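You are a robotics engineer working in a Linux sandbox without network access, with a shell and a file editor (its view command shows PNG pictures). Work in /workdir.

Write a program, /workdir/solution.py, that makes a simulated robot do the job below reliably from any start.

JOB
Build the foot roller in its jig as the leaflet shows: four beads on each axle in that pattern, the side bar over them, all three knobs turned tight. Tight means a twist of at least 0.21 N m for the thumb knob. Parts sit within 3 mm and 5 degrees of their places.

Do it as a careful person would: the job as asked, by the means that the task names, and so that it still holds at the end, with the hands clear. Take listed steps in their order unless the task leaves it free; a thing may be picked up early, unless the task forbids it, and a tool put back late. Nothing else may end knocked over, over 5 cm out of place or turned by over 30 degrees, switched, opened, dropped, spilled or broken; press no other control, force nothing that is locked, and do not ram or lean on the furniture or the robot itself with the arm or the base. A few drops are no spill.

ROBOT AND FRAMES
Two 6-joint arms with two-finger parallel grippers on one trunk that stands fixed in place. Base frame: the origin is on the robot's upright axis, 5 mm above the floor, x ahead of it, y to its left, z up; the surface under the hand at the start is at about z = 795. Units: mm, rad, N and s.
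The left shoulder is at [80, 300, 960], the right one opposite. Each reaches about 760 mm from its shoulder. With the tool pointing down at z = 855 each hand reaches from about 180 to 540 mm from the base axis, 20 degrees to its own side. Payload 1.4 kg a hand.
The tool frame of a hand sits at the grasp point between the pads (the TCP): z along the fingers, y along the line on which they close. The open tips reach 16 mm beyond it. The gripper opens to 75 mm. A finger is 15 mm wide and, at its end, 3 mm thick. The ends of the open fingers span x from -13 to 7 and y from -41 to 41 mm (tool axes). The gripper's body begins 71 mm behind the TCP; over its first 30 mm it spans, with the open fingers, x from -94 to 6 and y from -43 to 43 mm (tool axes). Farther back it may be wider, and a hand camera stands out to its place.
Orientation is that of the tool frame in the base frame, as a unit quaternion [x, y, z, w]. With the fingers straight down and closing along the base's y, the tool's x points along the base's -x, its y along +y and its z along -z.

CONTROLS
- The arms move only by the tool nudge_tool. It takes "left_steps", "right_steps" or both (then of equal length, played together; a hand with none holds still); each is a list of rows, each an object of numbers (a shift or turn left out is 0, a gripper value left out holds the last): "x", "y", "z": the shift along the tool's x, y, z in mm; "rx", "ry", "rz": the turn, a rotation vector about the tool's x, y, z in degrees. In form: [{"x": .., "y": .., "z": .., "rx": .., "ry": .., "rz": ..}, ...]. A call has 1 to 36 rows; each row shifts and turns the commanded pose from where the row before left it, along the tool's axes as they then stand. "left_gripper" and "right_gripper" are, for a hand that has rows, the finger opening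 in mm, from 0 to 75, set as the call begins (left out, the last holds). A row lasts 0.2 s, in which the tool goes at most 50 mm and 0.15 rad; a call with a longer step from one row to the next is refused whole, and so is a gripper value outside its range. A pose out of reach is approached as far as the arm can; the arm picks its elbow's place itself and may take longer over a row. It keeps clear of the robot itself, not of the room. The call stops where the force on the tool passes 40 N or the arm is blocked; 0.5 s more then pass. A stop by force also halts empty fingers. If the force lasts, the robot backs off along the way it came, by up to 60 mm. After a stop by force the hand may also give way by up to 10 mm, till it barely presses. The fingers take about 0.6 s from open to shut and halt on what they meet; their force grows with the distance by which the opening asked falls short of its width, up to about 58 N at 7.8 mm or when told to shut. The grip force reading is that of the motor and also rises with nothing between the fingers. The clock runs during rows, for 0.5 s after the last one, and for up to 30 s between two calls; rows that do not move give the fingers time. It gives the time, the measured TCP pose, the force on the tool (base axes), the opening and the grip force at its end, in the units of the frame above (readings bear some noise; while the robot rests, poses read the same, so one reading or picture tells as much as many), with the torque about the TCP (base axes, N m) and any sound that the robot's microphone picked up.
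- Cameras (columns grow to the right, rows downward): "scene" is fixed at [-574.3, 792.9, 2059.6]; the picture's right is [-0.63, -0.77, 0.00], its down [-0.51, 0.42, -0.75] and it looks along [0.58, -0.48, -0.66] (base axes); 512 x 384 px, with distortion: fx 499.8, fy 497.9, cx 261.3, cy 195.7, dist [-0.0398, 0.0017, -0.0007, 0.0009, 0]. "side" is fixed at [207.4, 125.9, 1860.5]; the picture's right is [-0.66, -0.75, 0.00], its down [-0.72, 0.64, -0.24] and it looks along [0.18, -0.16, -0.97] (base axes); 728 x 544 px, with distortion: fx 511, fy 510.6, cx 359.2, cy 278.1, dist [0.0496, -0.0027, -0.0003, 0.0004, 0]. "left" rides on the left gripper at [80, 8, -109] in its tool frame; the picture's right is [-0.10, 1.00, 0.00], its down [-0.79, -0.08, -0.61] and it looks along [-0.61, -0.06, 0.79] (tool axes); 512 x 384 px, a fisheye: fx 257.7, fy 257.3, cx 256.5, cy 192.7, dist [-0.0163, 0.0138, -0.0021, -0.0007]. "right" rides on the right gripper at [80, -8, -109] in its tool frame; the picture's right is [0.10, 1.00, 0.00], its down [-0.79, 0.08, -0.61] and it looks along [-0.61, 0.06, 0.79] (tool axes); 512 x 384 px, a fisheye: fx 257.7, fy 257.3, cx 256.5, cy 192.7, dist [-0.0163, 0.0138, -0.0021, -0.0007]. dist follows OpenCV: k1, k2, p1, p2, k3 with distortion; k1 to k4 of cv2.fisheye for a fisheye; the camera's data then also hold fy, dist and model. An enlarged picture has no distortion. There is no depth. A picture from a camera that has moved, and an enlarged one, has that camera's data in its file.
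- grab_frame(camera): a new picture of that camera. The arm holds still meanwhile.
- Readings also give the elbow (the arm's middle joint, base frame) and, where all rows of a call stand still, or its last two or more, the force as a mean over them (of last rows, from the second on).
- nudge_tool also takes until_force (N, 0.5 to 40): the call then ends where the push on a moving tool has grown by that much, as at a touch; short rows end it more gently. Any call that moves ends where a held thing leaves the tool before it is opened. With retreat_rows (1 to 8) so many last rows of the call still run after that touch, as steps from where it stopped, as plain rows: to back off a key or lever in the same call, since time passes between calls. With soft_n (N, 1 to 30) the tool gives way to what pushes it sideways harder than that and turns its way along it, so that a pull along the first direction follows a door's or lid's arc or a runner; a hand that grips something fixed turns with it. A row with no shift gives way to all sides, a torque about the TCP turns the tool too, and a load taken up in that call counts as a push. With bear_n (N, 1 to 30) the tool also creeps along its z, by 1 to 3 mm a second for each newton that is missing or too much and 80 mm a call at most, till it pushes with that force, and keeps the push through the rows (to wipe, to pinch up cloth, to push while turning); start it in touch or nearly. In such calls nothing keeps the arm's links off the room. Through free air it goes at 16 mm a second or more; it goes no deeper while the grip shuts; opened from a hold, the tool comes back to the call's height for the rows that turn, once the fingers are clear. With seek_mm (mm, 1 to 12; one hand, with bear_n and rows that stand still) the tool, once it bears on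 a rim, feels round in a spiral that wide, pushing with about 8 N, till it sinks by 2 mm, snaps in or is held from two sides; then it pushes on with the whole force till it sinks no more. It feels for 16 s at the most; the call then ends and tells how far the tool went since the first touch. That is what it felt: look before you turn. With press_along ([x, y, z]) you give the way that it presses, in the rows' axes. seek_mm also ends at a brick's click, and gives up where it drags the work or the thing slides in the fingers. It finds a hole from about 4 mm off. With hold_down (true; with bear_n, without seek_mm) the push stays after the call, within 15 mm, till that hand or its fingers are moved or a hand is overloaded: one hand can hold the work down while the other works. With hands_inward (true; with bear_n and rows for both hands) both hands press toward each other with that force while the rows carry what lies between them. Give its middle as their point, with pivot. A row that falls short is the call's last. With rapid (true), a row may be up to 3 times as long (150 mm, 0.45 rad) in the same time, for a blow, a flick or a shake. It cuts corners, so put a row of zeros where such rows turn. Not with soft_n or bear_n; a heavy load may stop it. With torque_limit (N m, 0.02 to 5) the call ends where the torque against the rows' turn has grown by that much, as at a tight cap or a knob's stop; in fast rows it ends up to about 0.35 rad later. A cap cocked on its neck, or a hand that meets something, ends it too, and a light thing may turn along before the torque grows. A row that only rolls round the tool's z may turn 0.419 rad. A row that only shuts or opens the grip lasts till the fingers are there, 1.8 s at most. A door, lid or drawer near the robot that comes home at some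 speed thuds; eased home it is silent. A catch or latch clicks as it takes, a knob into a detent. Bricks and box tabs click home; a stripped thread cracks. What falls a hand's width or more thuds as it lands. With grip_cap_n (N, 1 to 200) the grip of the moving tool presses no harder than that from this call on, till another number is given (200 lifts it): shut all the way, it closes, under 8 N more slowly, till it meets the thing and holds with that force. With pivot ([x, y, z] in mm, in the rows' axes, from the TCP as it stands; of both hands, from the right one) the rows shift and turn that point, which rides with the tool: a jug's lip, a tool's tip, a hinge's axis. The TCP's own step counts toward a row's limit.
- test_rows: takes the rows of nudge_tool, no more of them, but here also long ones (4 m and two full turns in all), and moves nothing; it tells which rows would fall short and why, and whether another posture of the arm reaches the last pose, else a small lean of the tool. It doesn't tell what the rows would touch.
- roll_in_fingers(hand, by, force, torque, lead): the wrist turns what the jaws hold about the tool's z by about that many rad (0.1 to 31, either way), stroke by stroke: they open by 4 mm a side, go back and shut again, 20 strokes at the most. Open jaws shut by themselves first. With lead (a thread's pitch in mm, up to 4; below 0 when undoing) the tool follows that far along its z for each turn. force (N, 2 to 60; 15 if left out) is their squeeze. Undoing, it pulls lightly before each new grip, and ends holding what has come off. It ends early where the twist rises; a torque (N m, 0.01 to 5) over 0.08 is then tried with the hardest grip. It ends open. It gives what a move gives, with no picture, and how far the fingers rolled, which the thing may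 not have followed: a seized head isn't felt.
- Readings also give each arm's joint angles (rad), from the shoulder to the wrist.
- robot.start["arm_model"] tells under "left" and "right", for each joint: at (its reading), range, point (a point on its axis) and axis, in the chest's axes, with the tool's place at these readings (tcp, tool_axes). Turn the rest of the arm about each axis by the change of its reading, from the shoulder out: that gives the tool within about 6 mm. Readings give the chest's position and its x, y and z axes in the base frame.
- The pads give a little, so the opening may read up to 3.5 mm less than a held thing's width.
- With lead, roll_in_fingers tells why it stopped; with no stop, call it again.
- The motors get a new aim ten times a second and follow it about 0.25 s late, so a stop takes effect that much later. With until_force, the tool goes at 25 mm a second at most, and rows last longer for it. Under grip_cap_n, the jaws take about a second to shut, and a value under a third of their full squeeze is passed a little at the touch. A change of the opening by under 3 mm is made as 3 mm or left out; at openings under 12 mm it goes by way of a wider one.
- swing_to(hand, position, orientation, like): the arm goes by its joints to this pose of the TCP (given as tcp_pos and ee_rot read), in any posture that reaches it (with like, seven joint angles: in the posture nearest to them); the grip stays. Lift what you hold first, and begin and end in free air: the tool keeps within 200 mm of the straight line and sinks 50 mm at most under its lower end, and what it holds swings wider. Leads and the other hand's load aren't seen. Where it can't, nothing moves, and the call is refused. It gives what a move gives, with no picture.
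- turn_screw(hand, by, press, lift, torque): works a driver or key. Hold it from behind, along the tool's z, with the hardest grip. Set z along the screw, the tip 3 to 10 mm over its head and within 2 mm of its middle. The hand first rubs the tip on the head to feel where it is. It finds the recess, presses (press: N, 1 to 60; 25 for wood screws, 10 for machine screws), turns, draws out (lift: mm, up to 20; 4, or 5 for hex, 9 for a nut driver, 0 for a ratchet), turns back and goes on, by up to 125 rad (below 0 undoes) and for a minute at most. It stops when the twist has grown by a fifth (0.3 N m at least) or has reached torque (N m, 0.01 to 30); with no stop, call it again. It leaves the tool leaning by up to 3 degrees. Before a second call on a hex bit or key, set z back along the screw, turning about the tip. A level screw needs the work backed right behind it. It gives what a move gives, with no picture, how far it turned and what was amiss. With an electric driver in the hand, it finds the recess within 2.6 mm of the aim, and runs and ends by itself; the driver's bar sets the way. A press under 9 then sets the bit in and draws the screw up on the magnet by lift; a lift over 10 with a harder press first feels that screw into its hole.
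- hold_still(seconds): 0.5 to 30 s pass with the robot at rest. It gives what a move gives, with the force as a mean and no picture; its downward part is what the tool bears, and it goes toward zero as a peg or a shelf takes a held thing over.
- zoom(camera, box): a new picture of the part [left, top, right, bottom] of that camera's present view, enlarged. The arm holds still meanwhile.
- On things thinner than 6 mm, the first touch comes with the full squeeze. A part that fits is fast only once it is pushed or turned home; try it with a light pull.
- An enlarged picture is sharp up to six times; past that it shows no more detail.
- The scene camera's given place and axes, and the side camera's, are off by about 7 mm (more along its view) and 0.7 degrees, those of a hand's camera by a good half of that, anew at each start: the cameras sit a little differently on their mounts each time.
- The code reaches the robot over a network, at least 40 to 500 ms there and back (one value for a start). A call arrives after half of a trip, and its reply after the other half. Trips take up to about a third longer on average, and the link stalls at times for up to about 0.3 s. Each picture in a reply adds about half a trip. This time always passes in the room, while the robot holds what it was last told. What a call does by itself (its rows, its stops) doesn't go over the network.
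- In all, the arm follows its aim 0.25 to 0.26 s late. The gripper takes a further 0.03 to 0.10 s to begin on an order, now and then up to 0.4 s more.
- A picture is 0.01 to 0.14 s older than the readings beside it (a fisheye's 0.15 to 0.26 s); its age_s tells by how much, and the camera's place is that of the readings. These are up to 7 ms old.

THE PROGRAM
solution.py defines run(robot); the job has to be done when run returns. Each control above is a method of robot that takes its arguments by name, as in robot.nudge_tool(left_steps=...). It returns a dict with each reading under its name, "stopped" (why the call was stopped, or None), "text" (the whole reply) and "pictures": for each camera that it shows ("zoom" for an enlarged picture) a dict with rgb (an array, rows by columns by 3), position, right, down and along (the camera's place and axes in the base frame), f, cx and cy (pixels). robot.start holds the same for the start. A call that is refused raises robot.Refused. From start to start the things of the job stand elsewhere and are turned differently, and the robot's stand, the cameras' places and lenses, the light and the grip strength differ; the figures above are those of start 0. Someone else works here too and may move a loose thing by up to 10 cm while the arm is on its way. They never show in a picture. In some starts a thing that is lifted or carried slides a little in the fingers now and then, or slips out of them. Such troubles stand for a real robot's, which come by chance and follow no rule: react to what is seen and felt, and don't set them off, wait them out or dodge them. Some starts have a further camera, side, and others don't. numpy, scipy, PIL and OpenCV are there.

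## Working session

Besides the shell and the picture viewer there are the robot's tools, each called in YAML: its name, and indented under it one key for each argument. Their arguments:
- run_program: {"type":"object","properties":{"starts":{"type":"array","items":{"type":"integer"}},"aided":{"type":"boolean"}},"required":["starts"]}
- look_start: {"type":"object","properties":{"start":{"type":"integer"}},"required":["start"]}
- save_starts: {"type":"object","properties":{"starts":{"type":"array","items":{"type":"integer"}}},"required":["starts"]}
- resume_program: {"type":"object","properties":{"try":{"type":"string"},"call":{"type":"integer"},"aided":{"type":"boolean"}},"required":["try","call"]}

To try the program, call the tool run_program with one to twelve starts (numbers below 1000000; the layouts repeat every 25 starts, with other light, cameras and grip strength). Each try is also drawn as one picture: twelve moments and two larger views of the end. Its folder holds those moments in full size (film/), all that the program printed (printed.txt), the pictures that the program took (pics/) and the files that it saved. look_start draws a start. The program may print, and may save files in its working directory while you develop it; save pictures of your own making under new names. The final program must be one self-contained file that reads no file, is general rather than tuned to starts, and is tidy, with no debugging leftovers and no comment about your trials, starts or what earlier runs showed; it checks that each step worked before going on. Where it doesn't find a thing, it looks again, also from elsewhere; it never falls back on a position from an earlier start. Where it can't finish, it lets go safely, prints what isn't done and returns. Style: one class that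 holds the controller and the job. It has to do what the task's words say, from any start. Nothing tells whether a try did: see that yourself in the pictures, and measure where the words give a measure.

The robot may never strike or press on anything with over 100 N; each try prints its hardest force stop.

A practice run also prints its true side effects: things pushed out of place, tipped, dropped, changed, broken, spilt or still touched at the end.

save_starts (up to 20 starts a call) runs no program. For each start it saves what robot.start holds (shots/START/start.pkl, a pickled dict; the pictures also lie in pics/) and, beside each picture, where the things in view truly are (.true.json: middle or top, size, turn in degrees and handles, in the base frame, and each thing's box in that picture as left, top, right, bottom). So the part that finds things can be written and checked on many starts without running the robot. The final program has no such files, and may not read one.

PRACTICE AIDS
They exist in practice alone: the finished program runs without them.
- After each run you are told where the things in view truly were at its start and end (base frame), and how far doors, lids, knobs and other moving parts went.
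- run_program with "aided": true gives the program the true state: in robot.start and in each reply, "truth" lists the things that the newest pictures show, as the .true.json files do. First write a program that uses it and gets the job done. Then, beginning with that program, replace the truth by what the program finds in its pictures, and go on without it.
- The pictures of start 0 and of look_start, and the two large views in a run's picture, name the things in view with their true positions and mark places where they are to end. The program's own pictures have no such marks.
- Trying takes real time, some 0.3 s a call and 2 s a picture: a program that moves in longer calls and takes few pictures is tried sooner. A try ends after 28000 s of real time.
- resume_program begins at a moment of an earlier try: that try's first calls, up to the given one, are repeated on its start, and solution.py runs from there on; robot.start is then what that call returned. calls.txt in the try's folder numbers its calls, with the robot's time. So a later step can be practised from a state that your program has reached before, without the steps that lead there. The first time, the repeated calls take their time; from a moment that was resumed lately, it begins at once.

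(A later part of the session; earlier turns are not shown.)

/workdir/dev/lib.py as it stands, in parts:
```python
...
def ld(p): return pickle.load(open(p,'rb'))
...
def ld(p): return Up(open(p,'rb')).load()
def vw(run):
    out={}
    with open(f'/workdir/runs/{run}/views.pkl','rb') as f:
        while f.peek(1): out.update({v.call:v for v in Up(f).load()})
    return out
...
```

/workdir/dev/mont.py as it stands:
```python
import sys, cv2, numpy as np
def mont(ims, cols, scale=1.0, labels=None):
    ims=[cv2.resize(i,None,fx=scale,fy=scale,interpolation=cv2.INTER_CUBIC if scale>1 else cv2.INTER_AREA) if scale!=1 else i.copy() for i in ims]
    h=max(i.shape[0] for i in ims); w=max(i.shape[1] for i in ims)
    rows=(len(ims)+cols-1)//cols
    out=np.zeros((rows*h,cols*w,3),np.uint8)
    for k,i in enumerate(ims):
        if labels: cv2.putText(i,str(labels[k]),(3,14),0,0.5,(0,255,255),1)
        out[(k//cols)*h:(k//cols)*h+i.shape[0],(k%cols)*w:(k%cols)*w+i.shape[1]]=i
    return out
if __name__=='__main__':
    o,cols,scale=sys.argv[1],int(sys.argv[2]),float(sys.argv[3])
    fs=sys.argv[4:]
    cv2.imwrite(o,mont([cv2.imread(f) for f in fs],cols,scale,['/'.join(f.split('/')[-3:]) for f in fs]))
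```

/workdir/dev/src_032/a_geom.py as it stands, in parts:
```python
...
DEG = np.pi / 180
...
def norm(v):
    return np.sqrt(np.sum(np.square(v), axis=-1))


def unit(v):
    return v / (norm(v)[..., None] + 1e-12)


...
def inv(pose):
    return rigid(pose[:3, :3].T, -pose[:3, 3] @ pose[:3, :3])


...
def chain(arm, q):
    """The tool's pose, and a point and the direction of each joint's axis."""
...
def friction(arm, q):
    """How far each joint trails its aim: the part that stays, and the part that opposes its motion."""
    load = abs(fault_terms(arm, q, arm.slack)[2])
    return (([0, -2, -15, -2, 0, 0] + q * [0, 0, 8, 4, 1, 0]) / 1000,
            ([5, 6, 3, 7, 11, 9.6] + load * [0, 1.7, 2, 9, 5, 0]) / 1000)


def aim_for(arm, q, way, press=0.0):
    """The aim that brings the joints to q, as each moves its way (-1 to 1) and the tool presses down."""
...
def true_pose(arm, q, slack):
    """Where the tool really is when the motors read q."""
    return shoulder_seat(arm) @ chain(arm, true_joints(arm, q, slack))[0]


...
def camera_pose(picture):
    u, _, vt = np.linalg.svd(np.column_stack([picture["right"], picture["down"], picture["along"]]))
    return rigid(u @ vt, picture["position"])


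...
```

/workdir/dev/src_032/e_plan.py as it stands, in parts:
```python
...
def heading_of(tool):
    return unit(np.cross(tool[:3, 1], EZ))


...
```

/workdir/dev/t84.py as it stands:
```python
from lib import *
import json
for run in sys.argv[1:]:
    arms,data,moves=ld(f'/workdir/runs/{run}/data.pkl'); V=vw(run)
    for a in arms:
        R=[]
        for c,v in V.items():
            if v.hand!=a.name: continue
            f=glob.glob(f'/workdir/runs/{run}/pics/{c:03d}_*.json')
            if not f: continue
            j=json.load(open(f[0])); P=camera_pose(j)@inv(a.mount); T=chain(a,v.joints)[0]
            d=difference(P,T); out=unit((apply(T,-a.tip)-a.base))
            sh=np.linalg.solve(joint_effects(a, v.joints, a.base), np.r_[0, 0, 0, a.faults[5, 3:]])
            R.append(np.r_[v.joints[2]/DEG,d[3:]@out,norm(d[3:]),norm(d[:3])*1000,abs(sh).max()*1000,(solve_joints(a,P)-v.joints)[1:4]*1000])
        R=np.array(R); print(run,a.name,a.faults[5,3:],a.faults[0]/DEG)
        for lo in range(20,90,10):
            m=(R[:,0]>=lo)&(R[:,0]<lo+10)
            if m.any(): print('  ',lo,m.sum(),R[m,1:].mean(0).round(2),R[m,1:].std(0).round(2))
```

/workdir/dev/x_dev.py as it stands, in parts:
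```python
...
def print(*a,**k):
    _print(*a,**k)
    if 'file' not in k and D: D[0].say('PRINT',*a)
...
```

```bash
cd /workdir/dev && export OMP_NUM_THREADS=1 && python3 - <<'E'
s=open('t84.py').read()
s=s.replace("V=vw(run)\n","V=vw(run)\n    PP=[camera_pose(json.load(open(f))) for f in glob.glob(f'/workdir/runs/{run}/pics/*.json')]\n")
s=s.replace("""            f=glob.glob(f'/workdir/runs/{run}/pics/{c:03d}_*.json')
            if not f: continue
            j=json.load(open(f[0])); P=camera_pose(j)@inv(a.mount); T=chain(a,v.joints)[0]""","""            T=chain(a,v.joints)[0]; C=T@a.mount; P=min(PP,key=lambda p:norm((p-C)[:3,3])+100*abs(p-C)[:3,:3].max())@inv(a.mount)""")
open('t84.py','w').write(s)
E
python3 t84.py 032_start98 032_start80 032_start87
```

```text
032_start98 left [ 6.97 -2.32 -0.43] [ 0.53  0.42 -0.82  2.49  1.06  1.63]
   30 2 [ -0.05   0.19   1.55 101.21  -2.76   5.49  -3.83] [0.17 0.05 0.41 2.98 0.89 1.92 0.73]
   40 10 [-0.18  0.33  1.42 96.35 -2.32  4.35 -2.34] [ 0.16  0.15  0.4  11.08  1.25  2.75  1.77]
   50 17 [-0.11  0.31  1.56 68.94 -1.14  2.48 -1.79] [0.2  0.09 0.45 7.41 1.25 2.33 1.66]
   60 39 [-0.14  0.36  1.58 50.69 -1.41  2.08 -1.14] [0.18 0.15 0.5  6.79 0.96 1.7  1.5 ]
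   70 21 [-0.24  0.41  1.5  40.94 -1.82  2.84 -1.7 ] [0.08 0.14 0.43 6.57 1.   1.3  1.08]
   80 36 [-0.09  0.29  1.54 34.28 -1.22  1.6  -1.25] [0.15 0.09 0.57 6.86 0.61 0.78 0.74]
032_start98 right [-1.68 -0.66  3.61] [-0.23  0.34 -0.37 -0.21 -1.09 -1.69]
   30 2 [ 0.12  0.35  2.3  12.7   3.14 -5.06  2.78] [0.04 0.01 0.17 1.   0.9  1.56 0.94]
   40 13 [ 0.32  0.51  2.31  9.79  3.95 -7.74  4.63] [0.25 0.32 0.52 1.47 1.72 3.08 2.39]
   50 24 [ 0.14  0.35  2.16  9.43  1.47 -2.53  1.39] [0.13 0.13 0.41 0.98 1.95 3.52 2.8 ]
   60 47 [ 0.15  0.38  2.03 10.84  1.78 -2.6   1.52] [0.21 0.14 0.4  2.27 1.47 2.56 1.98]
   70 22 [ 0.16  0.36  2.    9.77  2.21 -3.4   2.54] [0.18 0.11 0.46 1.11 0.73 1.68 1.43]
   80 24 [ 0.06  0.37  2.   11.94  0.99 -0.83  0.35] [0.16 0.12 0.53 0.93 0.74 1.65 1.65]
032_start80 left [7.01 0.95 0.01] [ 0.4  -0.13 -0.43  2.07  1.33  0.41]
   20 1 [ -0.14   0.24   0.4  162.68  -2.63   4.58  -2.06] [0. 0. 0. 0. 0. 0. 0.]
   30 3 [-0.17  0.35  1.28 92.68 -1.43  2.13 -0.62] [0.23 0.1  0.43 3.08 0.86 1.4  1.4 ]
   40 4 [ 0.    0.31  1.55 80.04 -0.74  0.48 -0.05] [ 0.08  0.09  0.75 12.64  0.8   1.8   1.17]
   50 9 [-0.12  0.31  1.68 60.94 -1.42  2.34 -1.55] [0.14 0.11 0.44 6.68 0.86 1.59 1.8 ]
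   60 26 [-0.11  0.34  1.72 46.62 -0.52  0.37  0.36] [0.18 0.15 0.79 8.91 1.2  2.06 2.14]
   70 20 [-0.05  0.35  1.11 31.99 -0.51  0.42 -0.01] [ 0.2   0.27  0.52 10.16  0.64  0.87  0.4 ]
   80 12 [ 0.01  0.23  1.58 30.44 -0.21 -0.21  0.4 ] [0.11 0.11 0.54 4.83 0.58 0.99 1.1 ]
032_start80 right [-9.35 -5.57  6.1 ] [-0.01  0.4   0.17 -2.39 -0.51  4.6 ]
   20 2 [ -0.54   0.74   3.18 231.72   0.4   -1.16   3.71] [0.72 0.54 2.53 6.72 1.39 2.92 1.92]
   30 9 [ -0.03   0.27   1.72 145.55   1.86  -3.84   3.  ] [ 0.17  0.07  0.87 26.18  2.71  5.61  4.25]
   40 7 [-0.14  0.24  2.31 93.44  2.64 -4.96  4.56] [0.18 0.13 0.73 9.34 1.81 3.84 2.7 ]
   50 13 [-0.2   0.46  1.99 69.62  1.15 -1.39  1.82] [0.29 0.58 1.19 8.99 1.32 1.91 1.48]
   60 29 [-0.09  0.27  1.82 52.01  1.06 -1.59  1.8 ] [0.15 0.1  0.5  8.64 0.7  1.28 0.93]
   70 16 [-0.04  0.25  1.9  50.28  0.9  -1.72  1.99] [0.12 0.09 0.4  5.73 0.66 1.24 1.09]
   80 23 [-0.05  0.22  1.91 42.89  0.88 -1.37  1.69] [0.09 0.09 0.53 5.93 0.91 1.13 0.83]
032_start87 left [-7.75 -3.09  2.75] [-0.09  0.08 -0.37 -2.09 -0.57  1.89]
   40 7 [-0.01  0.28  1.34 48.16 -0.85  2.38 -2.09] [ 0.19  0.11  0.52 20.43  1.25  2.2   1.19]
   50 17 [ 0.02  0.28  1.45 30.7  -0.49  1.37 -1.47] [0.15 0.1  0.42 8.46 0.67 1.17 0.97]
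   60 24 [-0.01  0.3   1.62 38.92  0.08  0.37 -0.5 ] [ 0.15  0.18  0.6  13.76  1.06  1.99  1.72]
   70 13 [-0.05  0.31  1.35 35.69 -0.11  1.09 -1.29] [0.18 0.15 0.37 7.03 0.86 1.72 1.24]
   80 15 [-0.04  0.27  1.45 25.79 -0.45  1.29 -1.46] [0.09 0.11 0.46 7.81 0.51 0.5  0.41]
032_start87 right [7.06 1.69 0.67] [-0.02  0.19 -0.27  2.15  0.62 -0.03]
   30 9 [  0.04   1.23   3.04 133.28   2.75  -2.76   0.57] [ 0.84  1.28  2.52 21.32  1.49  7.02  3.81]
   40 10 [ 0.14  0.45  1.33 92.93  1.59 -3.43  2.05] [0.3  0.18 0.37 9.85 0.83 1.66 1.43]
   50 17 [ 0.36  0.81  1.74 72.85  1.19 -3.21  1.44] [0.39 0.98 2.26 8.   2.07 2.28 1.54]
   60 16 [ 0.14  0.47  1.08 55.2   0.89 -1.7   0.95] [0.21 0.14 0.43 5.4  0.61 1.39 1.04]
   70 18 [ 0.26  0.5   1.07 46.83  1.44 -2.28  1.07] [0.14 0.16 0.39 5.27 0.59 0.73 0.69]
   80 10 [ 0.34  0.52  1.29 41.93  1.43 -2.28  0.96] [0.23 0.14 0.44 4.21 0.9  2.14 1.8 ]
```

```bash
cd /workdir/dev && export OMP_NUM_THREADS=1 && cat > t85.py <<'E'
from lib import *
for run in sys.argv[1:]:
    arms,data,moves=ld(f'/workdir/runs/{run}/data.pkl')
    for k,a in enumerate(arms):
        R=[]
        for c,tag,st in moves:
            aim,q,b,F,T,g=st[k]
            if np.allclose(aim,aim_for(a,b,0),atol=3e-4) and g>40 and 'tighten' in tag: R.append('%d:%.0f/%.0f'%(c,q[2]/DEG,(q-b)[2]*1000))
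        print(run,a.name,' '.join(R))
E
python3 t85.py 032_start98 032_start80 032_start87; grep -c "settle False" ../runs/032_*/log.txt;  grep "settle False" ../runs/03[12]_*/log.txt | cut -c9-150 | head -70
```

```text
032_start98 left 1024:53/-3 1028:52/-4 1033:52/-4 1037:51/-18 1041:53/-6 1047:53/-2 1051:53/-2 1055:53/-12 1060:54/-2 1065:54/-2 1073:52/-3 1078:55/-4 1085:53/-4 1092:59/-2 1097:52/-4 1109:57/-4 1115:50/-2 1128:21/-79 1570:53/-2 1577:51/-9 1584:49/-4 1590:47/-9 1594:50/-5 1600:75/5
032_start98 right 565:54/-2 569:55/-1 573:55/-10 577:55/-8 581:57/-0 587:55/-6 591:56/-7 595:55/-14 599:56/-2 603:58/1 609:56/-1 613:59/0 617:57/-7 621:57/0 625:59/-3 631:59/1 635:58/-1 639:59/0 643:58/-0 647:58/-12 654:58/0 660:61/1 666:60/-0 672:61/2 678:60/2 686:61/2 693:62/-0 698:81/2 850:62/1 854:59/1 858:60/1 864:58/-6 869:59/-9 876:59/1 881:59/0 885:60/-0 892:61/-0 900:64/-0 910:60/-0 914:60/-3 920:60/1 925:59/1 930:57/-13 937:59/-2 941:60/-2 948:60/-2 956:58/-9 963:59/-1 973:57/-3 980:77/-2 987:80/-0
032_start80 left 1134:63/-2 1138:58/-5 1143:54/-4 1147:57/-3 1151:57/-3 1157:57/-2 1161:57/-5 1167:56/-4 1172:53/-3 1181:54/-2 1189:54/-2 1195:53/-3 1199:57/-3 1204:53/-12 1208:57/-1 1214:56/-4 1218:57/-3 1222:58/-2 1230:53/-0 1237:54/-3 1246:54/-3 1251:87/-1 1256:80/1
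032_start80 right 692:40/-7 696:39/-1 700:39/-3 704:41/2 708:39/-16 714:39/-11 718:40/3 722:39/-7 726:39/-11 730:40/2 736:39/1 740:41/-0 744:39/-7 748:41/2 752:42/5 758:43/-0 766:43/-3 774:43/-7 782:46/-2 788:87/1 794:79/2 955:47/1 959:48/2 963:48/2 967:48/1 973:46/-8 981:49/3 986:48/0 990:48/1 996:48/-0 1001:47/-9 1008:47/-18 1014:48/-3 1019:48/-13 1024:47/-23 1029:50/-12 1047:59/-5 1056:48/-15 1068:80/-7 1077:83/-1
032_start87 left 1055:59/-10 1059:59/-0 1063:59/3 1067:61/2 1072:61/4 1078:60/-2 1082:61/1 1086:60/1 1090:61/5 1094:62/5 1100:61/2 1104:61/2 1108:62/1 1112:61/4 1116:61/-4 1122:62/2 1126:61/-6 1133:64/3 1140:63/-6 1147:63/3 1156:64/3 1161:90/-0 1165:83/-1
032_start87 right 707:57/-4 711:57/-2 715:57/-3 720:58/-2 724:57/-4 732:58/-2 736:57/-1 740:56/-16 744:58/-2 748:58/4 754:57/-1 758:57/-8 764:58/-2 768:58/-1 772:58/-2 780:60/0 786:58/-3 790:59/-2 794:57/-4 801:60/-2 810:62/-1 818:61/-2 825:60/-0 833:80/-0 837:79/6 905:51/2 910:44/-2 914:43/-25 918:46/-7 922:44/-14 928:45/-4 932:44/-3 936:45/-25 940:44/-1 944:44/-13 950:46/-7 954:45/-17 958:45/-20 962:44/-24 966:44/-29 976:41/-35 984:46/-37 992:48/-8 1000:50/-15 1006:91/-1 1015:85/1
../runs/032_start76/log.txt:2
../runs/032_start77/log.txt:4
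../runs/032_start78/log.txt:3
../runs/032_start79/log.txt:1
../runs/032_start80/log.txt:0
../runs/032_start83/log.txt:3
../runs/032_start87/log.txt:1
../runs/032_start90/log.txt:3
../runs/032_start91/log.txt:0
../runs/032_start94/log.txt:1
../runs/032_start95/log.txt:1
../runs/032_start98/log.txt:1
031_start50/log.txt:[217 468]   settle False 5 [-0.0 1.0 0.1 | -5.1 -0.7 -1.2]
031_start50/log.txt:[357 767]   settle False 5 [0.5 0.4 0.0 | -3.0 2.3 -1.0]
031_start51/log.txt:[303 644]   settle False 5 [0.3 1.0 0.5 | -6.0 2.6 -0.6]
031_start51/log.txt:[344 725]   settle False 5 [-0.0 1.2 0.3 | -5.3 -0.2 -1.3]
031_start52/log.txt:[210 409]   settle False 5 [-0.7 1.2 -0.3 | -4.1 -3.4 -0.8]
031_start52/log.txt:[407 801]   settle False 5 [0.6 1.5 0.3 | -6.8 0.8 -1.8]
031_start52/log.txt:[901 1873]   settle False 10 [-0.5 0.6 4.6 | -0.5 0.7 2.8]
031_start52/log.txt:[1196 2530]   settle False 10 [-0.6 0.7 4.4 | 2.2 -1.8 5.3]
031_start53/log.txt:[245 473]   settle False 5 [0.1 1.4 0.1 | -5.6 -0.1 -0.8]
031_start54/log.txt:[699 1347]   settle False 15 [-1.0 2.0 0.9 | -1.6 -0.5 -2.9]
031_start55/log.txt:[220 413]   settle False 5 [-0.1 0.4 -0.2 | -2.3 -2.2 -0.9]
031_start55/log.txt:[331 605]   settle False 5 [-0.2 1.1 0.7 | -5.7 1.1 -1.1]
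031_start55/log.txt:[451 844]   settle False 5 [-0.4 1.0 0.4 | -4.4 0.7 -2.0]
031_start55/log.txt:[885 1706]   settle False 15 [0.4 -0.9 0.5 | -0.5 0.7 0.5]
031_start56/log.txt:[214 418]   settle False 5 [0.3 0.1 0.5 | -4.0 1.4 -1.3]
031_start58/log.txt:[180 397]   settle False 5 [0.8 1.2 0.3 | -6.1 2.7 -0.6]
031_start58/log.txt:[364 786]   settle False 2 [0.4 0.2 0.0 | 0.1 2.1 2.0]
031_start66/log.txt:[931 1928]   settle False 10 [0.5 -0.8 -2.2 | 0.6 0.7 4.3]
031_start69/log.txt:[359 698]   settle False 5 [0.5 0.7 0.3 | -4.5 2.6 -0.5]
031_start69/log.txt:[750 1481]   settle False 3 [4.5 3.9 5.2 | -19.9 20.0 14.3]
031_start69/log.txt:[863 1716]   settle False 5 [3.3 -3.8 0.7 | 7.6 9.5 51.6]
031_start69/log.txt:[973 1945]   settle False 5 [-0.5 1.4 -0.1 | -9.4 0.3 39.1]
031_start69/log.txt:[1086 2181]   settle False 5 [-1.5 3.5 0.6 | -7.9 8.7 34.5]
031_start69/log.txt:[1194 2410]   settle False 5 [0.1 2.1 -0.3 | -11.6 -0.7 38.4]
031_start69/log.txt:[1309 2650]   settle False 5 [-1.2 3.9 0.3 | -8.6 7.8 34.9]
032_start76/log.txt:[280 619]   settle False 5 [0.0 0.9 -0.3 | -5.2 1.2 -0.6]
032_start76/log.txt:[318 695]   settle False 5 [-0.1 1.1 0.2 | -5.8 0.2 -0.9]
032_start77/log.txt:[283 567]   settle False 5 [-0.1 1.0 0.5 | -3.9 1.4 -0.9]
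032_start77/log.txt:[395 799]   settle False 5 [0.2 0.8 -0.2 | -4.5 -1.1 -0.8]
032_start77/log.txt:[434 868]   settle False 5 [-0.6 0.8 0.1 | -4.6 -2.9 -0.5]
032_start77/log.txt:[817 1677]   settle False 5 [-0.2 0.9 -0.0 | -5.0 -0.0 -1.4]
032_start78/log.txt:[291 557]   settle False 5 [-0.1 1.3 -0.1 | -7.2 -0.9 -1.5]
032_start78/log.txt:[476 925]   settle False 5 [0.2 1.1 0.1 | -7.2 2.2 -1.4]
032_start78/log.txt:[626 1222]   settle False 5 [0.3 1.3 -0.4 | -4.9 0.3 -1.0]
032_start79/log.txt:[309 672]   settle False 5 [0.0 1.1 0.0 | -5.3 1.1 0.6]
032_start83/log.txt:[145 280]   settle False 5 [-0.6 0.5 0.2 | -5.0 0.4 -0.8]
032_start83/log.txt:[168 316]   settle False 10 [-0.3 -2.9 -0.2 | 13.5 -2.2 14.6]
032_start83/log.txt:[319 618]   settle False 5 [0.7 1.4 -0.1 | -6.0 2.6 -0.6]
032_start87/log.txt:[683 1266]   settle False 15 [-1.4 0.1 0.7 | -0.2 -0.3 -4.7]
032_start90/log.txt:[424 815]   settle False 5 [-1.2 0.3 -0.1 | -1.0 -3.9 -0.7]
032_start90/log.txt:[910 1900]   settle False 5 [-0.9 0.4 -0.2 | -2.2 -4.6 -1.6]
032_start90/log.txt:[1034 2176]   settle False 10 [0.5 0.9 2.9 | 0.5 -1.4 -2.5]
032_start94/log.txt:[183 412]   settle False 5 [-0.2 -0.3 -0.4 | -2.1 -3.4 -1.7]
032_start95/log.txt:[583 1371]   settle False 5 [0.3 0.4 0.2 | -1.8 2.9 -0.5]
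032_start98/log.txt:[1126 2288]   settle False 10 [-0.3 -0.8 2.9 | 0.4 -1.7 9.8]
```

```bash
cd /workdir/dev && export OMP_NUM_THREADS=1 && cat > t86.py <<'E'
from lib import *
import re
rows=[]
for d in sorted(sum((glob.glob(f'/workdir/runs/{b}_*') for b in sys.argv[1:]),[])):
    arms,data,moves=ld(d+'/data.pkl'); M={c:(t,s) for c,t,s in moves}; last=None
    for l in open(d+'/log.txt'):
        m=re.match(r'\[(\d+) \d+\] take (\w+) (\S+ \S+) lean (\d+) head (\S+)',l)
        if m: last=m
        m=re.match(r'\[(\d+) \d+\]   settle (\w+) (\d+) (.*)',l)
        if m and last:
            k=last[2]=='right'; aim,q,b,F,T,g=M[int(m[1])][1][k]
            rows.append((q[2],d[-11:],m[1],last[2][0],last[3],last[4],last[5],m[2],m[3],m[4],(q/DEG).round().astype(int),((aim-aim_for(arms[k],q,0))*1000).round().astype(int),F)); last=None
rows.sort(key=lambda r:-r[0])
for r in rows:
    if (r[0]>150*DEG or r[7]=='False') and '69' not in r[1]: print(*r[1:])
E
python3 t86.py 031 032 | cut -c1-210 | head -70
```

```text
031_start50 144 l g(266,149,22 t0) 50 -67 True 1 [-0.3 -1.0 0.1 | 0.4 0.3 0.3] [-21 -15 169 -18  32  36] [ 3  3 -2 -1 -5 -6] [0.1, -0.4, 0.2]
031_start55 485 l g(350,258,19 t22) 35 -13 True 1 [-0.0 -0.8 0.5 | -1.2 0.7 -0.9] [  5  -1 168 -39  22   1] [ -7   9   0 -15  -3  -8] [0.9, 1.1, 0.8]
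032_start80 581 l g(351,258,20 t22) 35 -20 True 1 [0.7 -0.2 0.6 | -1.1 0.8 -0.2] [  6  -2 167 -36  26   8] [ -8   3  -1 -11 -12  -9] [0.1, 0.0, -0.1]
032_start83 281 l g(356,247,22 t0) 50 -9 True 1 [-0.3 -0.6 -0.1 | 0.3 0.1 1.2] [ -9 -11 165 -26   1  -3] [-5  3  0 -6 -6 -3] [1.4, 0.0, 1.2]
031_start58 142 l g(346,247,22 t0) 45 -8 True 1 [0.2 -0.6 -0.4 | -0.3 -0.2 0.6] [-10  -8 164 -23   0  -4] [  2   4   2 -12  -5   6] [1.2, -0.5, 0.5]
031_start58 109 r g(303,-183,23 t0) 50 55 True 1 [0.2 -0.3 0.1 | -0.8 0.5 -0.4] [  9  -4 164 -19 -34 -28] [ -7   4   0 -10  -4  -3] [0.0, 0.5, 1.4]
032_start98 141 l g(363,230,22 t0) 50 -14 True 1 [-0.4 -0.7 -0.0 | -0.2 -1.2 0.3] [-13  -5 163 -30   1   0] [  3   3   4 -16  -3  -1] [0.6, -0.2, 0.8]
031_start73 140 l g(363,230,22 t0) 50 -15 True 1 [-0.0 -1.1 -0.2 | 0.4 -0.2 1.1] [-12  -7 163 -29   1   1] [ 2  5  1 -7 -1  8] [0.5, 0.0, 0.6]
032_start83 107 r g(303,-183,21 t0) 50 52 True 1 [0.1 -0.9 0.1 | 0.6 0.3 0.9] [ 10 -10 163 -15 -31 -25] [-2  4 -1  0 -3 -4] [0.8, -0.2, 0.8]
032_start83 145 l g(346,248,22 t0) 45 -12 False 5 [-0.6 0.5 0.2 | -5.0 0.4 -0.8] [ -8 -14 162 -15   5   0] [  3  26   3 -49  -9   1] [-6.6, 0.2, 9.1]
032_start95 75 r s(373,-386,22 t0) 50 -10 True 1 [-0.2 -0.8 -0.2 | -0.9 -0.4 0.7] [-17   2 162 -37  -2  -4] [  4  18  -1 -16   5   3] [-0.2, 0.9, 1.6]
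031_start56 110 r g(355,-310,23 t0) 50 -6 True 1 [-0.1 -0.3 0.1 | 0.1 0.2 0.6] [  3  -4 161 -23   8   0] [ -3   4   3 -14  -4 -10] [0.5, -0.2, 1.4]
031_start53 76 r s(361,-421,13 t0) 50 -22 True 2 [-0.6 -1.5 -0.0 | 1.4 -0.8 1.4] [-21   7 161 -40   1   0] [ 0  2  3 -3  1 -9] [1.2, -0.1, 0.8]
031_start53 144 l g(335,129,22 t0) 50 -36 True 1 [-0.3 -0.6 -0.2 | 0.1 0.4 0.7] [-31   2 161 -35   4   4] [  4   5   1 -10   3   1] [0.9, -0.7, 0.6]
032_start78 76 r s(361,-421,13 t0) 50 -23 True 2 [-0.4 -1.0 -0.0 | -1.4 0.2 -1.4] [-21   2 161 -35   3   1] [  5   8   3 -20   2  -9] [-0.1, -0.7, 1.1]
032_start95 143 l g(322,123,22 t0) 50 -45 True 0 [0.0 -0.2 0.1 | -0.8 0.9 -0.2] [-29   2 161 -33  12  10] [  5  15   4 -12  14  -5] [-0.1, 0.1, 1.2]
032_start95 290 r g(327,-281,22 t0) 45 37 True 3 [0.2 -0.1 -0.7 | -1.4 -0.0 -0.2] [ -8  -7 161 -10 -28 -35] [  5  13   1 -21  -4   0] [-0.8, 0.4, 1.0]
032_start78 145 l g(335,130,21 t0) 50 -34 True 1 [-0.5 -1.0 -0.1 | 0.9 -0.8 1.5] [-32  -2 160 -31   1   2] [ 2  4  2 -6 -2  9] [0.1, -1.1, 0.7]
031_start54 75 l s(386,246,22 t0) 50 -13 True 1 [-0.1 -0.5 -0.1 | -0.8 -0.3 0.3] [ -8   3 159 -34   5   4] [  0   4   3 -16   2  -3] [1.0, 0.1, 0.8]
032_start94 143 l g(342,138,22 t0) 50 -33 True 2 [-0.3 -0.6 -0.1 | -0.5 -0.3 0.5] [-29   3 159 -33   4   2] [ 3  2  3 18 -1 12] [0.8, 0.0, 0.2]
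032_start77 729 l s(279,217,12 t0) 40 -67 True 2 [-0.3 -0.5 0.5 | -0.1 0.1 -0.1] [ -6 -16 159   9  34  55] [ 4 -9  5 -7  5 -7] [1.6, -0.2, -1.0]
031_start52 407 l s(280,218,13 t0) 40 -67 False 5 [0.6 1.5 0.3 | -6.8 0.8 -1.8] [ -7 -16 159  11  32  54] [ -6   1   3 -43 -14  -1] [-2.6, 2.4, 6.1]
032_start79 75 l s(386,245,22 t0) 50 -5 True 1 [-0.0 -0.7 -0.0 | 0.2 -0.3 0.3] [-11   0 159 -30  -4  -3] [ 6  4  1 -9 -2 -3] [1.0, 0.0, 0.3]
031_start50 217 r k(326,-278,22 t0) 35 10 False 5 [-0.0 1.0 0.1 | -5.1 -0.7 -1.2] [  4 -11 157  -3  -3  -5] [ -1  18   4 -43  -3  -1] [-4.8, -1.9, 8.7]
031_start50 460 l g(264,250,22 t0) 30 -61 True 1 [-0.4 -0.5 0.1 | 1.0 -0.2 -0.1] [ -3 -17 157  18  24  56] [ 3  3  5 -9  9 -3] [0.5, -0.4, 1.1]
032_start95 1294 r T(360,-320,20 t0) 40 0 True 1 [-0.0 -0.8 -0.4 | 1.0 -0.7 1.4] [ -3  -5 156 -14   1  -2] [  7  16   3 -12   5   4] [-0.7, -0.7, 1.2]
032_start90 145 l g(321,92,22 t0) 50 -42 True 1 [-0.2 -0.7 0.3 | -0.1 0.7 0.8] [-36   2 156 -28   5   1] [  2   5   2 -13  -6   4] [1.2, -0.7, -0.2]
032_start77 247 l g(265,36,22 t0) 50 -73 True 1 [-0.7 -0.9 0.0 | 1.0 -0.5 0.5] [-48   1 155 -30  18  18] [-2  4  0 -5 -1  6] [0.2, -0.3, 0.7]
031_start54 654 r T(298,-196,20 t0) 35 38 True 1 [0.2 -0.5 0.1 | 0.0 0.6 0.5] [ 18  -8 155   1 -11 -13] [ -1  -9   3 -12   0   1] [0.6, 0.0, -0.1]
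031_start58 180 l g(256,167,23 t0) 30 -70 False 5 [0.8 1.2 0.3 | -6.1 2.7 -0.6] [-26 -11 154  14  22  37] [ -8   5   4 -41 -17   3] [-2.3, 1.0, 5.9]
032_start76 174 r g(342,-200,22 t0) 45 23 True 1 [0.1 -0.4 -0.2 | -0.8 -1.2 -0.3] [ 14   1 154 -14  -6  -3] [ -2   9   2 -12  -3  -2] [-0.9, 0.6, 0.7]
032_start79 633 r T(298,-196,20 t0) 35 43 True 2 [0.5 -1.2 -0.3 | 1.0 -0.2 0.3] [ 17 -10 154   4 -14 -18] [ 0  4  3 -7 -3  3] [1.0, 0.2, 0.6]
031_start50 180 r g(299,-189,22 t0) 30 34 True 4 [0.2 -0.4 -0.2 | 0.1 -0.2 -0.3] [ 24  -9 153   2  -4  -8] [  3 -13   4  14   2  10] [0.5, 0.5, -0.2]
032_start94 108 r g(412,-335,23 t0) 50 9 True 2 [-0.4 -0.5 0.2 | -0.9 0.5 -0.1] [-12   7 153 -31 -16 -17] [-1  3 -3 23 -1 -3] [0.7, -0.2, 0.5]
031_start55 331 r k(355,-333,22 t0) 40 -9 False 5 [-0.2 1.1 0.7 | -5.7 1.1 -1.1] [ -4  -1 153  -8   3  -2] [  0  20   3 -46   0  -5] [-6.0, -0.7, 11.0]
032_start83 319 l g(257,168,22 t0) 30 -68 False 5 [0.7 1.4 -0.1 | -6.0 2.6 -0.6] [-26 -15 153  18  22  35] [  0  16   4 -43   1   1] [-3.1, 1.5, 7.1]
031_start53 245 r k(294,-328,21 t0) 30 -44 False 5 [0.1 1.4 0.1 | -5.6 -0.1 -0.8] [  1  -7 152  14  21  40] [ -4   2   3 -34   3   1] [-2.1, 0.4, 4.1]
031_start58 430 l g(268,292,20 t27) 35 71 True 1 [-0.2 -0.3 0.1 | -1.0 -0.2 -1.3] [  6 -10 152  26  -4 -73] [-1  4  0 -9 -5 -3] [0.6, 0.3, 1.0]
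032_start94 402 r g(251,-282,22 t0) 15 -35 True 1 [-0.0 -0.3 0.1 | -0.7 0.1 0.2] [  6 -13 152  26  10  36] [ -3  -5   2 -12  -5   1] [0.6, -0.8, 0.7]
032_start94 1011 r T(328,-292,19 t0) 30 -5 True 1 [-0.1 -0.9 0.4 | 1.1 0.4 -0.2] [  3  -8 152   3   3   3] [ -1 -13   4  -7  -2  -8] [1.9, 0.5, 0.3]
031_start54 109 r g(411,-285,22 t0) 50 4 True 2 [-0.2 -0.6 0.2 | 0.0 0.4 0.7] [  1  10 152 -30  -2   2] [-2  5  3 17  3 -3] [0.1, 0.0, -0.2]
031_start52 107 r g(387,-245,22 t0) 45 7 True 1 [0.1 -0.7 0.2 | 0.4 0.2 0.7] [ 10   2 152 -20   3  -1] [ -1   6   3 -13   4   5] [0.9, -0.4, 1.0]
031_start50 523 r T(278,-107,20 t0) 35 54 True 1 [0.6 -0.9 0.1 | 1.2 1.4 0.1] [ 40  -5 152  -5  -8 -12] [ -2   4   2  -3  -4 -10] [-0.1, 0.8, 0.4]
031_start51 303 l g(338,221,22 t0) 35 -13 False 5 [0.3 1.0 0.5 | -6.0 2.6 -0.6] [-19  -3 151  -2  -6  -1] [ -2  22   4 -49  -4  -9] [-5.4, 0.1, 10.4]
031_start58 257 l k(371,151,22 t0) 45 -25 True 1 [-0.3 -0.5 0.1 | 0.2 -0.0 0.5] [-25   5 151 -24   2  -3] [  2  15   1 -12   4   4] [0.6, 0.0, 0.9]
032_start79 108 r g(412,-285,22 t0) 50 7 True 0 [-0.2 0.2 0.0 | -1.3 0.8 -0.3] [  0   7 151 -26  -5  -1] [-10  18   8 -21 -17  -3] [0.7, -0.1, 1.0]
032_start76 280 l g(338,221,22 t0) 35 -11 False 5 [0.0 0.9 -0.3 | -5.2 1.2 -0.6] [-20  -4 151   0  -6  -1] [  7  19   3 -42   3   3] [-4.1, 1.2, 8.6]
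032_start90 910 r T(237,-127,11 t0) 30 5 False 5 [-0.9 0.4 -0.2 | -2.2 -4.6 -1.6] [ 55  -8 149  15  23  50] [  3   1   3 -33   2  12] [-1.1, -0.7, 1.4]
032_start78 476 r k(294,-329,22 t0) 30 37 False 5 [0.2 1.1 0.1 | -7.2 2.2 -1.4] [-15  -9 149  22 -22 -49] [  2  -1   3 -41   4  -1] [-0.2, -0.2, 3.9]
032_start77 434 r k(302,-127,22 t0) 35 40 False 5 [-0.6 0.8 0.1 | -4.6 -2.9 -0.5] [ 34  -2 148   0  -3  -7] [  0  21   3 -42   3   2] [-5.3, -3.3, 10.4]
031_start52 210 r k(302,-126,22 t0) 35 41 False 5 [-0.7 1.2 -0.3 | -4.1 -3.4 -0.8] [ 34  -2 148   1  -3  -8] [  0  19   2 -40   3  -3] [-4.6, -2.1, 10.5]
031_start51 344 r k(314,-294,22 t0) 30 -2 False 5 [-0.0 1.2 0.3 | -5.3 -0.2 -1.3] [  0  -1 148  11   1   4] [ -4   4   3 -33   0  -3] [-0.4, -0.3, 5.1]
032_start94 183 r g(283,-15,22 t0) 45 66 False 5 [-0.2 -0.3 -0.4 | -2.1 -3.4 -1.7] [ 49   8 147 -21 -12 -16] [  6  -1   3 -32   2  10] [-0.8, -2.0, 3.0]
032_start76 318 r k(314,-295,22 t0) 30 -0 False 5 [-0.1 1.1 0.2 | -5.8 0.2 -0.9] [  0  -2 147  14   0   3] [ -3   3   3 -35  -2   0] [-1.1, 0.3, 4.9]
031_start56 214 r k(396,-385,23 t0) 45 -11 False 5 [0.3 0.1 0.5 | -4.0 1.4 -1.3] [-13   7 146 -14  -1  -7] [ -4  18   2 -35  -3 -11] [-6.8, -0.1, 9.8]
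032_start78 291 r g(345,-299,22 t0) 30 -4 False 5 [-0.1 1.3 -0.1 | -7.2 -0.9 -1.5] [  1  -3 146   8   3   5] [  0  16   3 -46  -1  13] [-2.6, -1.4, 7.2]
031_start50 357 l k(344,101,22 t0) 40 -36 False 5 [0.5 0.4 0.0 | -3.0 2.3 -1.0] [-37   5 146 -14  -2   1] [ -1  19   4 -37  -1  -1] [-3.8, 3.6, 10.4]
031_start55 220 r k(364,-114,22 t0) 45 26 False 5 [-0.1 0.4 -0.2 | -2.3 -2.2 -0.9] [ 32  10 144 -17   5   1] [ -1   4   3 -28 -14   0] [-2.8, -1.0, 4.7]
031_start55 451 r g(400,-280,21 t0) 40 0 False 5 [-0.4 1.0 0.4 | -4.4 0.7 -2.0] [  5   7 144  -8   4   0] [ -4   5   4 -34   4 -12] [-2.9, -1.6, 5.1]
032_start78 626 r g(345,-299,22 t0) 30 31 False 5 [0.3 1.3 -0.4 | -4.9 0.3 -1.0] [ -5   0 142  14 -17 -32] [ -1   2   4 -32   3   3] [-1.0, 0.3, 2.4]
032_start95 583 l k(351,48,22 t0) 40 -40 False 5 [0.3 0.4 0.2 | -1.8 2.9 -0.5] [-41  15 135 -10  -1  -2] [  2  21   2 -31  16  -2] [-3.8, 3.8, 7.9]
032_start77 817 r g(400,-280,21 t0) 30 0 False 5 [-0.2 0.9 -0.0 | -5.0 -0.0 -1.4] [  5   9 134   7   3   1] [  2   4   4 -35   3 -12] [-1.8, 0.6, 3.5]
032_start77 283 r g(423,-366,23 t0) 35 -14 False 5 [-0.1 1.0 0.5 | -3.9 1.4 -0.9] [ -9  13 132   1   4   1] [ -1  18   4 -34   2 -10] [-3.5, 0.5, 6.9]
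032_start77 395 r g(425,-365,23 t0) 35 -9 False 5 [0.2 0.8 -0.2 | -4.5 -1.1 -0.8] [-10  13 132   1   0  -3] [  0  19   4 -35 -20   2] [-3.1, 1.2, 5.2]
032_start79 309 r k(337,-346,19 t26) 30 -85 False 5 [0.0 1.1 0.0 | -5.3 1.1 0.6] [-15  12 128  38   5  76] [  2   2   3 -29   4   1] [-0.1, -0.9, 4.9]
032_start90 424 r g(235,-49,18 t18) 30 154 False 5 [-1.2 0.3 -0.1 | -1.0 -3.9 -0.7] [ 58  10 128  34 -14 -98] [  7   3   2 -24   1   3] [0.0, -1.3, 3.3]
031_start58 364 l k(224,-243,18 t17) 40 -141 False 2 [0.4 0.2 0.0 | 0.1 2.1 2.0] [-71  59  52  48  24  69] [-1 -4 13 -4 -2  1] [0.8, -0.4, -0.8]
```

```bash
cd /workdir/dev && export OMP_NUM_THREADS=1 && cat > t87.py <<'E'
from lib import *
import re
rows=[]
for d in sorted(sum((glob.glob(f'/workdir/runs/{b}_*') for b in sys.argv[1:]),[])):
    arms,data,moves=ld(d+'/data.pkl'); M={c:(t,s) for c,t,s in moves}; last=None
    if '69' in d: continue
    for l in open(d+'/log.txt'):
        m=re.match(r'\[(\d+) \d+\] take (\w+) (\S+ \S+) lean (\d+) head (\S+)',l)
        if m: last=m
        m=re.match(r'\[(\d+) \d+\]   settle (\w+) (\d+) \[.*\|(.*)\]',l)
        if m and last:
            k=last[2]=='right'; a=arms[k]; c=int(m[1]); n=int(m[3]); P=lambda c:true_pose(a,M[c][1][k][1],np.zeros(6))
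            goal=P(c)[:3,3]-np.array(m[4].split(),float); h=heading_of(P(c)); out=unit((goal-a.base)*[1,1,0])
            e=P(c-n)[:3,3]-goal; aim,q,b,F,T,g=M[c-n][1][k]
            rows.append(np.r_[q[2]/DEG,e@out,e[2],n,m[2]=='False'])
            if m[2]=='False' and len(sys.argv)>2 and d.split('/')[-1][:3]=='032': print(d[-11:],c,[ '%.0f/%.0f/F%.0f'%((P(i)[:3,3]-goal)@out,(P(i)[:3,3]-goal)[2],M[i][1][k][3][2]) for i in range(c-n,c+1)],((aim-aim_for(a,q,0))*1000).round(),(friction(a,q)[1]*1000).round(),np.sign(q-b))
            last=None
R=np.array(rows)
for lo in range(30,170,20):
    m=(R[:,0]>=lo)&(R[:,0]<lo+20)
    if m.any(): print('  ',lo,m.sum(),R[m,1:].mean(0).round(2),R[m,1:].std(0).round(2),R[m,2].min().round(1))
E
python3 t87.py 031 032 | cut -c1-230 | head -70
```

```text
032_start76 280 ['-6/-0/F8', '-5/-1/F6', '-5/-1/F8', '-5/-1/F8', '-5/-1/F9', '-5/-1/F9'] [  8.  26.   6. -37.   7.   7.] [ 5. 13. 12. 15. 11. 10.] [ 1.  1.  1. -1.  1.  1.]
032_start76 318 ['-6/-1/F8', '-6/-1/F6', '-6/-1/F6', '-6/-1/F4', '-6/-1/F5', '-6/-1/F5'] [ -6.  20.   9. -39. -11.  -7.] [ 5. 13. 11. 12. 11. 10.] [-1.  1.  1. -1. -1. -1.]
032_start77 283 ['-4/-1/F7', '-4/-1/F5', '-4/-1/F5', '-4/-1/F4', '-4/-1/F5', '-4/-1/F7'] [ -3.  21.  11. -36.   1.   3.] [ 5. 17. 12. 15. 11. 10.] [-1.  1.  1. -1. -1.  1.]
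032_start77 395 ['-4/-1/F4', '-4/-1/F4', '-4/-1/F4', '-4/-1/F7', '-4/-1/F6', '-4/-1/F5'] [  9.  22.   9. -33.   4.  12.] [ 5. 17. 12. 15. 11. 10.] [ 1.  1.  1. -1. -1.  1.]
032_start77 434 ['-6/-0/F9', '-5/-0/F10', '-5/-0/F9', '-5/-0/F9', '-6/-0/F10', '-5/-0/F10'] [  3.  24.   9. -41.  -2.   7.] [ 5. 13. 12. 15. 11. 10.] [ 1.  1.  1. -1.  1.  1.]
032_start77 817 ['-5/-2/F4', '-5/-1/F5', '-5/-1/F5', '-5/-1/F4', '-5/-1/F4', '-5/-1/F4'] [  1.  20.   6. -29.   8.  -5.] [ 5. 16. 12. 14. 11. 10.] [ 1.  1.  1. -1.  1.  1.]
032_start78 291 ['-7/-2/F7', '-7/-1/F6', '-7/-2/F8', '-7/-1/F6', '-7/-2/F7', '-7/-2/F7'] [  3.  21.   5. -39.  -3.   2.] [ 5. 13. 12. 14. 11. 10.] [ 1.  1.  1. -1. -1.  1.]
032_start78 476 ['-8/-2/F6', '-8/-2/F6', '-8/-2/F4', '-8/-1/F4', '-7/-1/F4', '-7/-1/F4'] [  1.  20.   2. -33.  10. -10.] [ 5. 11. 12. 11. 12. 10.] [ 1.  1.  1. -1.  1. -1.]
032_start78 626 ['-5/-1/F5', '-5/-1/F4', '-5/-1/F3', '-5/-1/F3', '-5/-1/F3', '-5/-1/F2'] [  5.  13.  14. -39.  10.  13.] [ 5. 13. 12. 13. 12. 10.] [ 1.  1.  1. -1.  1.  1.]
032_start79 309 ['-6/1/F6', '-5/1/F5', '-5/1/F5', '-5/1/F4', '-5/1/F4', '-5/1/F5'] [  1.  20.  10. -32.   8.  -6.] [ 5. 16. 11.  8. 11. 10.] [-1.  1.  1. -1.  1. -1.]
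032_start83 145 ['-6/-1/F14', '-6/-1/F12', '-6/-1/F13', '-5/-1/F15', '-5/-1/F17', '-5/-1/F9'] [  3.  30.   6. -46.   5.   8.] [ 5. 11. 12. 17. 11. 10.] [ 1.  1.  1. -1.  1.  1.]
032_start83 319 ['-7/-1/F6', '-7/-0/F6', '-7/-0/F7', '-7/-0/F7', '-6/-0/F6', '-6/-1/F7'] [  4.  15.  15. -49.  11.   9.] [ 5. 10. 12. 13. 12. 10.] [ 1.  1.  1. -1.  1.  1.]
032_start90 424 ['-4/-1/F4', '-4/-1/F3', '-4/-1/F3', '-4/-1/F4', '-4/-1/F4', '-4/-1/F3'] [  8.  11.  15. -29.  -3.   9.] [ 5. 16. 11.  9. 12. 10.] [ 1.  1.  1. -1.  1.  1.]
032_start90 910 ['-5/-2/F3', '-5/-2/F4', '-5/-2/F3', '-5/-2/F1', '-5/-2/F1', '-5/-2/F1'] [  9.  12.   8. -30.  14.   9.] [ 5. 12. 12. 12. 12. 10.] [ 1.  1.  1. -1.  1.  1.]
032_start94 183 ['-4/-2/F8', '-4/-2/F6', '-4/-2/F9', '-4/-2/F5', '-4/-2/F5', '-4/-2/F3'] [  6.  21.   8. -33. -15.  -6.] [ 5. 15. 11. 17. 12. 10.] [ 1.  1.  1. -1. -1.  1.]
032_start95 583 ['-4/-1/F8', '-3/-0/F6', '-3/-1/F9', '-3/-0/F10', '-3/-0/F9', '-3/-0/F8'] [ -6.  23.   9. -32.   7.  -9.] [ 5. 17. 12. 16. 11. 10.] [-1.  1.  1. -1.  1. -1.]
   30 2 [ 0.25 -0.44  2.    0.  ] [1.02 2.64 0.   0.  ] -3.1
   50 59 [0.7  1.   0.83 0.02] [1.03 2.21 1.04 0.13] -3.9
   70 37 [0.14 0.19 0.27 0.  ] [0.91 0.82 0.5  0.  ] -1.9
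   90 63 [-0.41 -0.22  0.33  0.  ] [0.94 0.77 0.78 0.  ] -2.6
   110 85 [-1.06 -0.65  0.61  0.02] [1.2  0.91 1.09 0.15] -2.9
   130 113 [-2.27 -1.05  1.39  0.15] [1.62 0.74 1.69 0.36] -2.9
   150 47 [-3.6  -1.33  1.98  0.19] [1.84 0.78 1.6  0.39] -4.0
```

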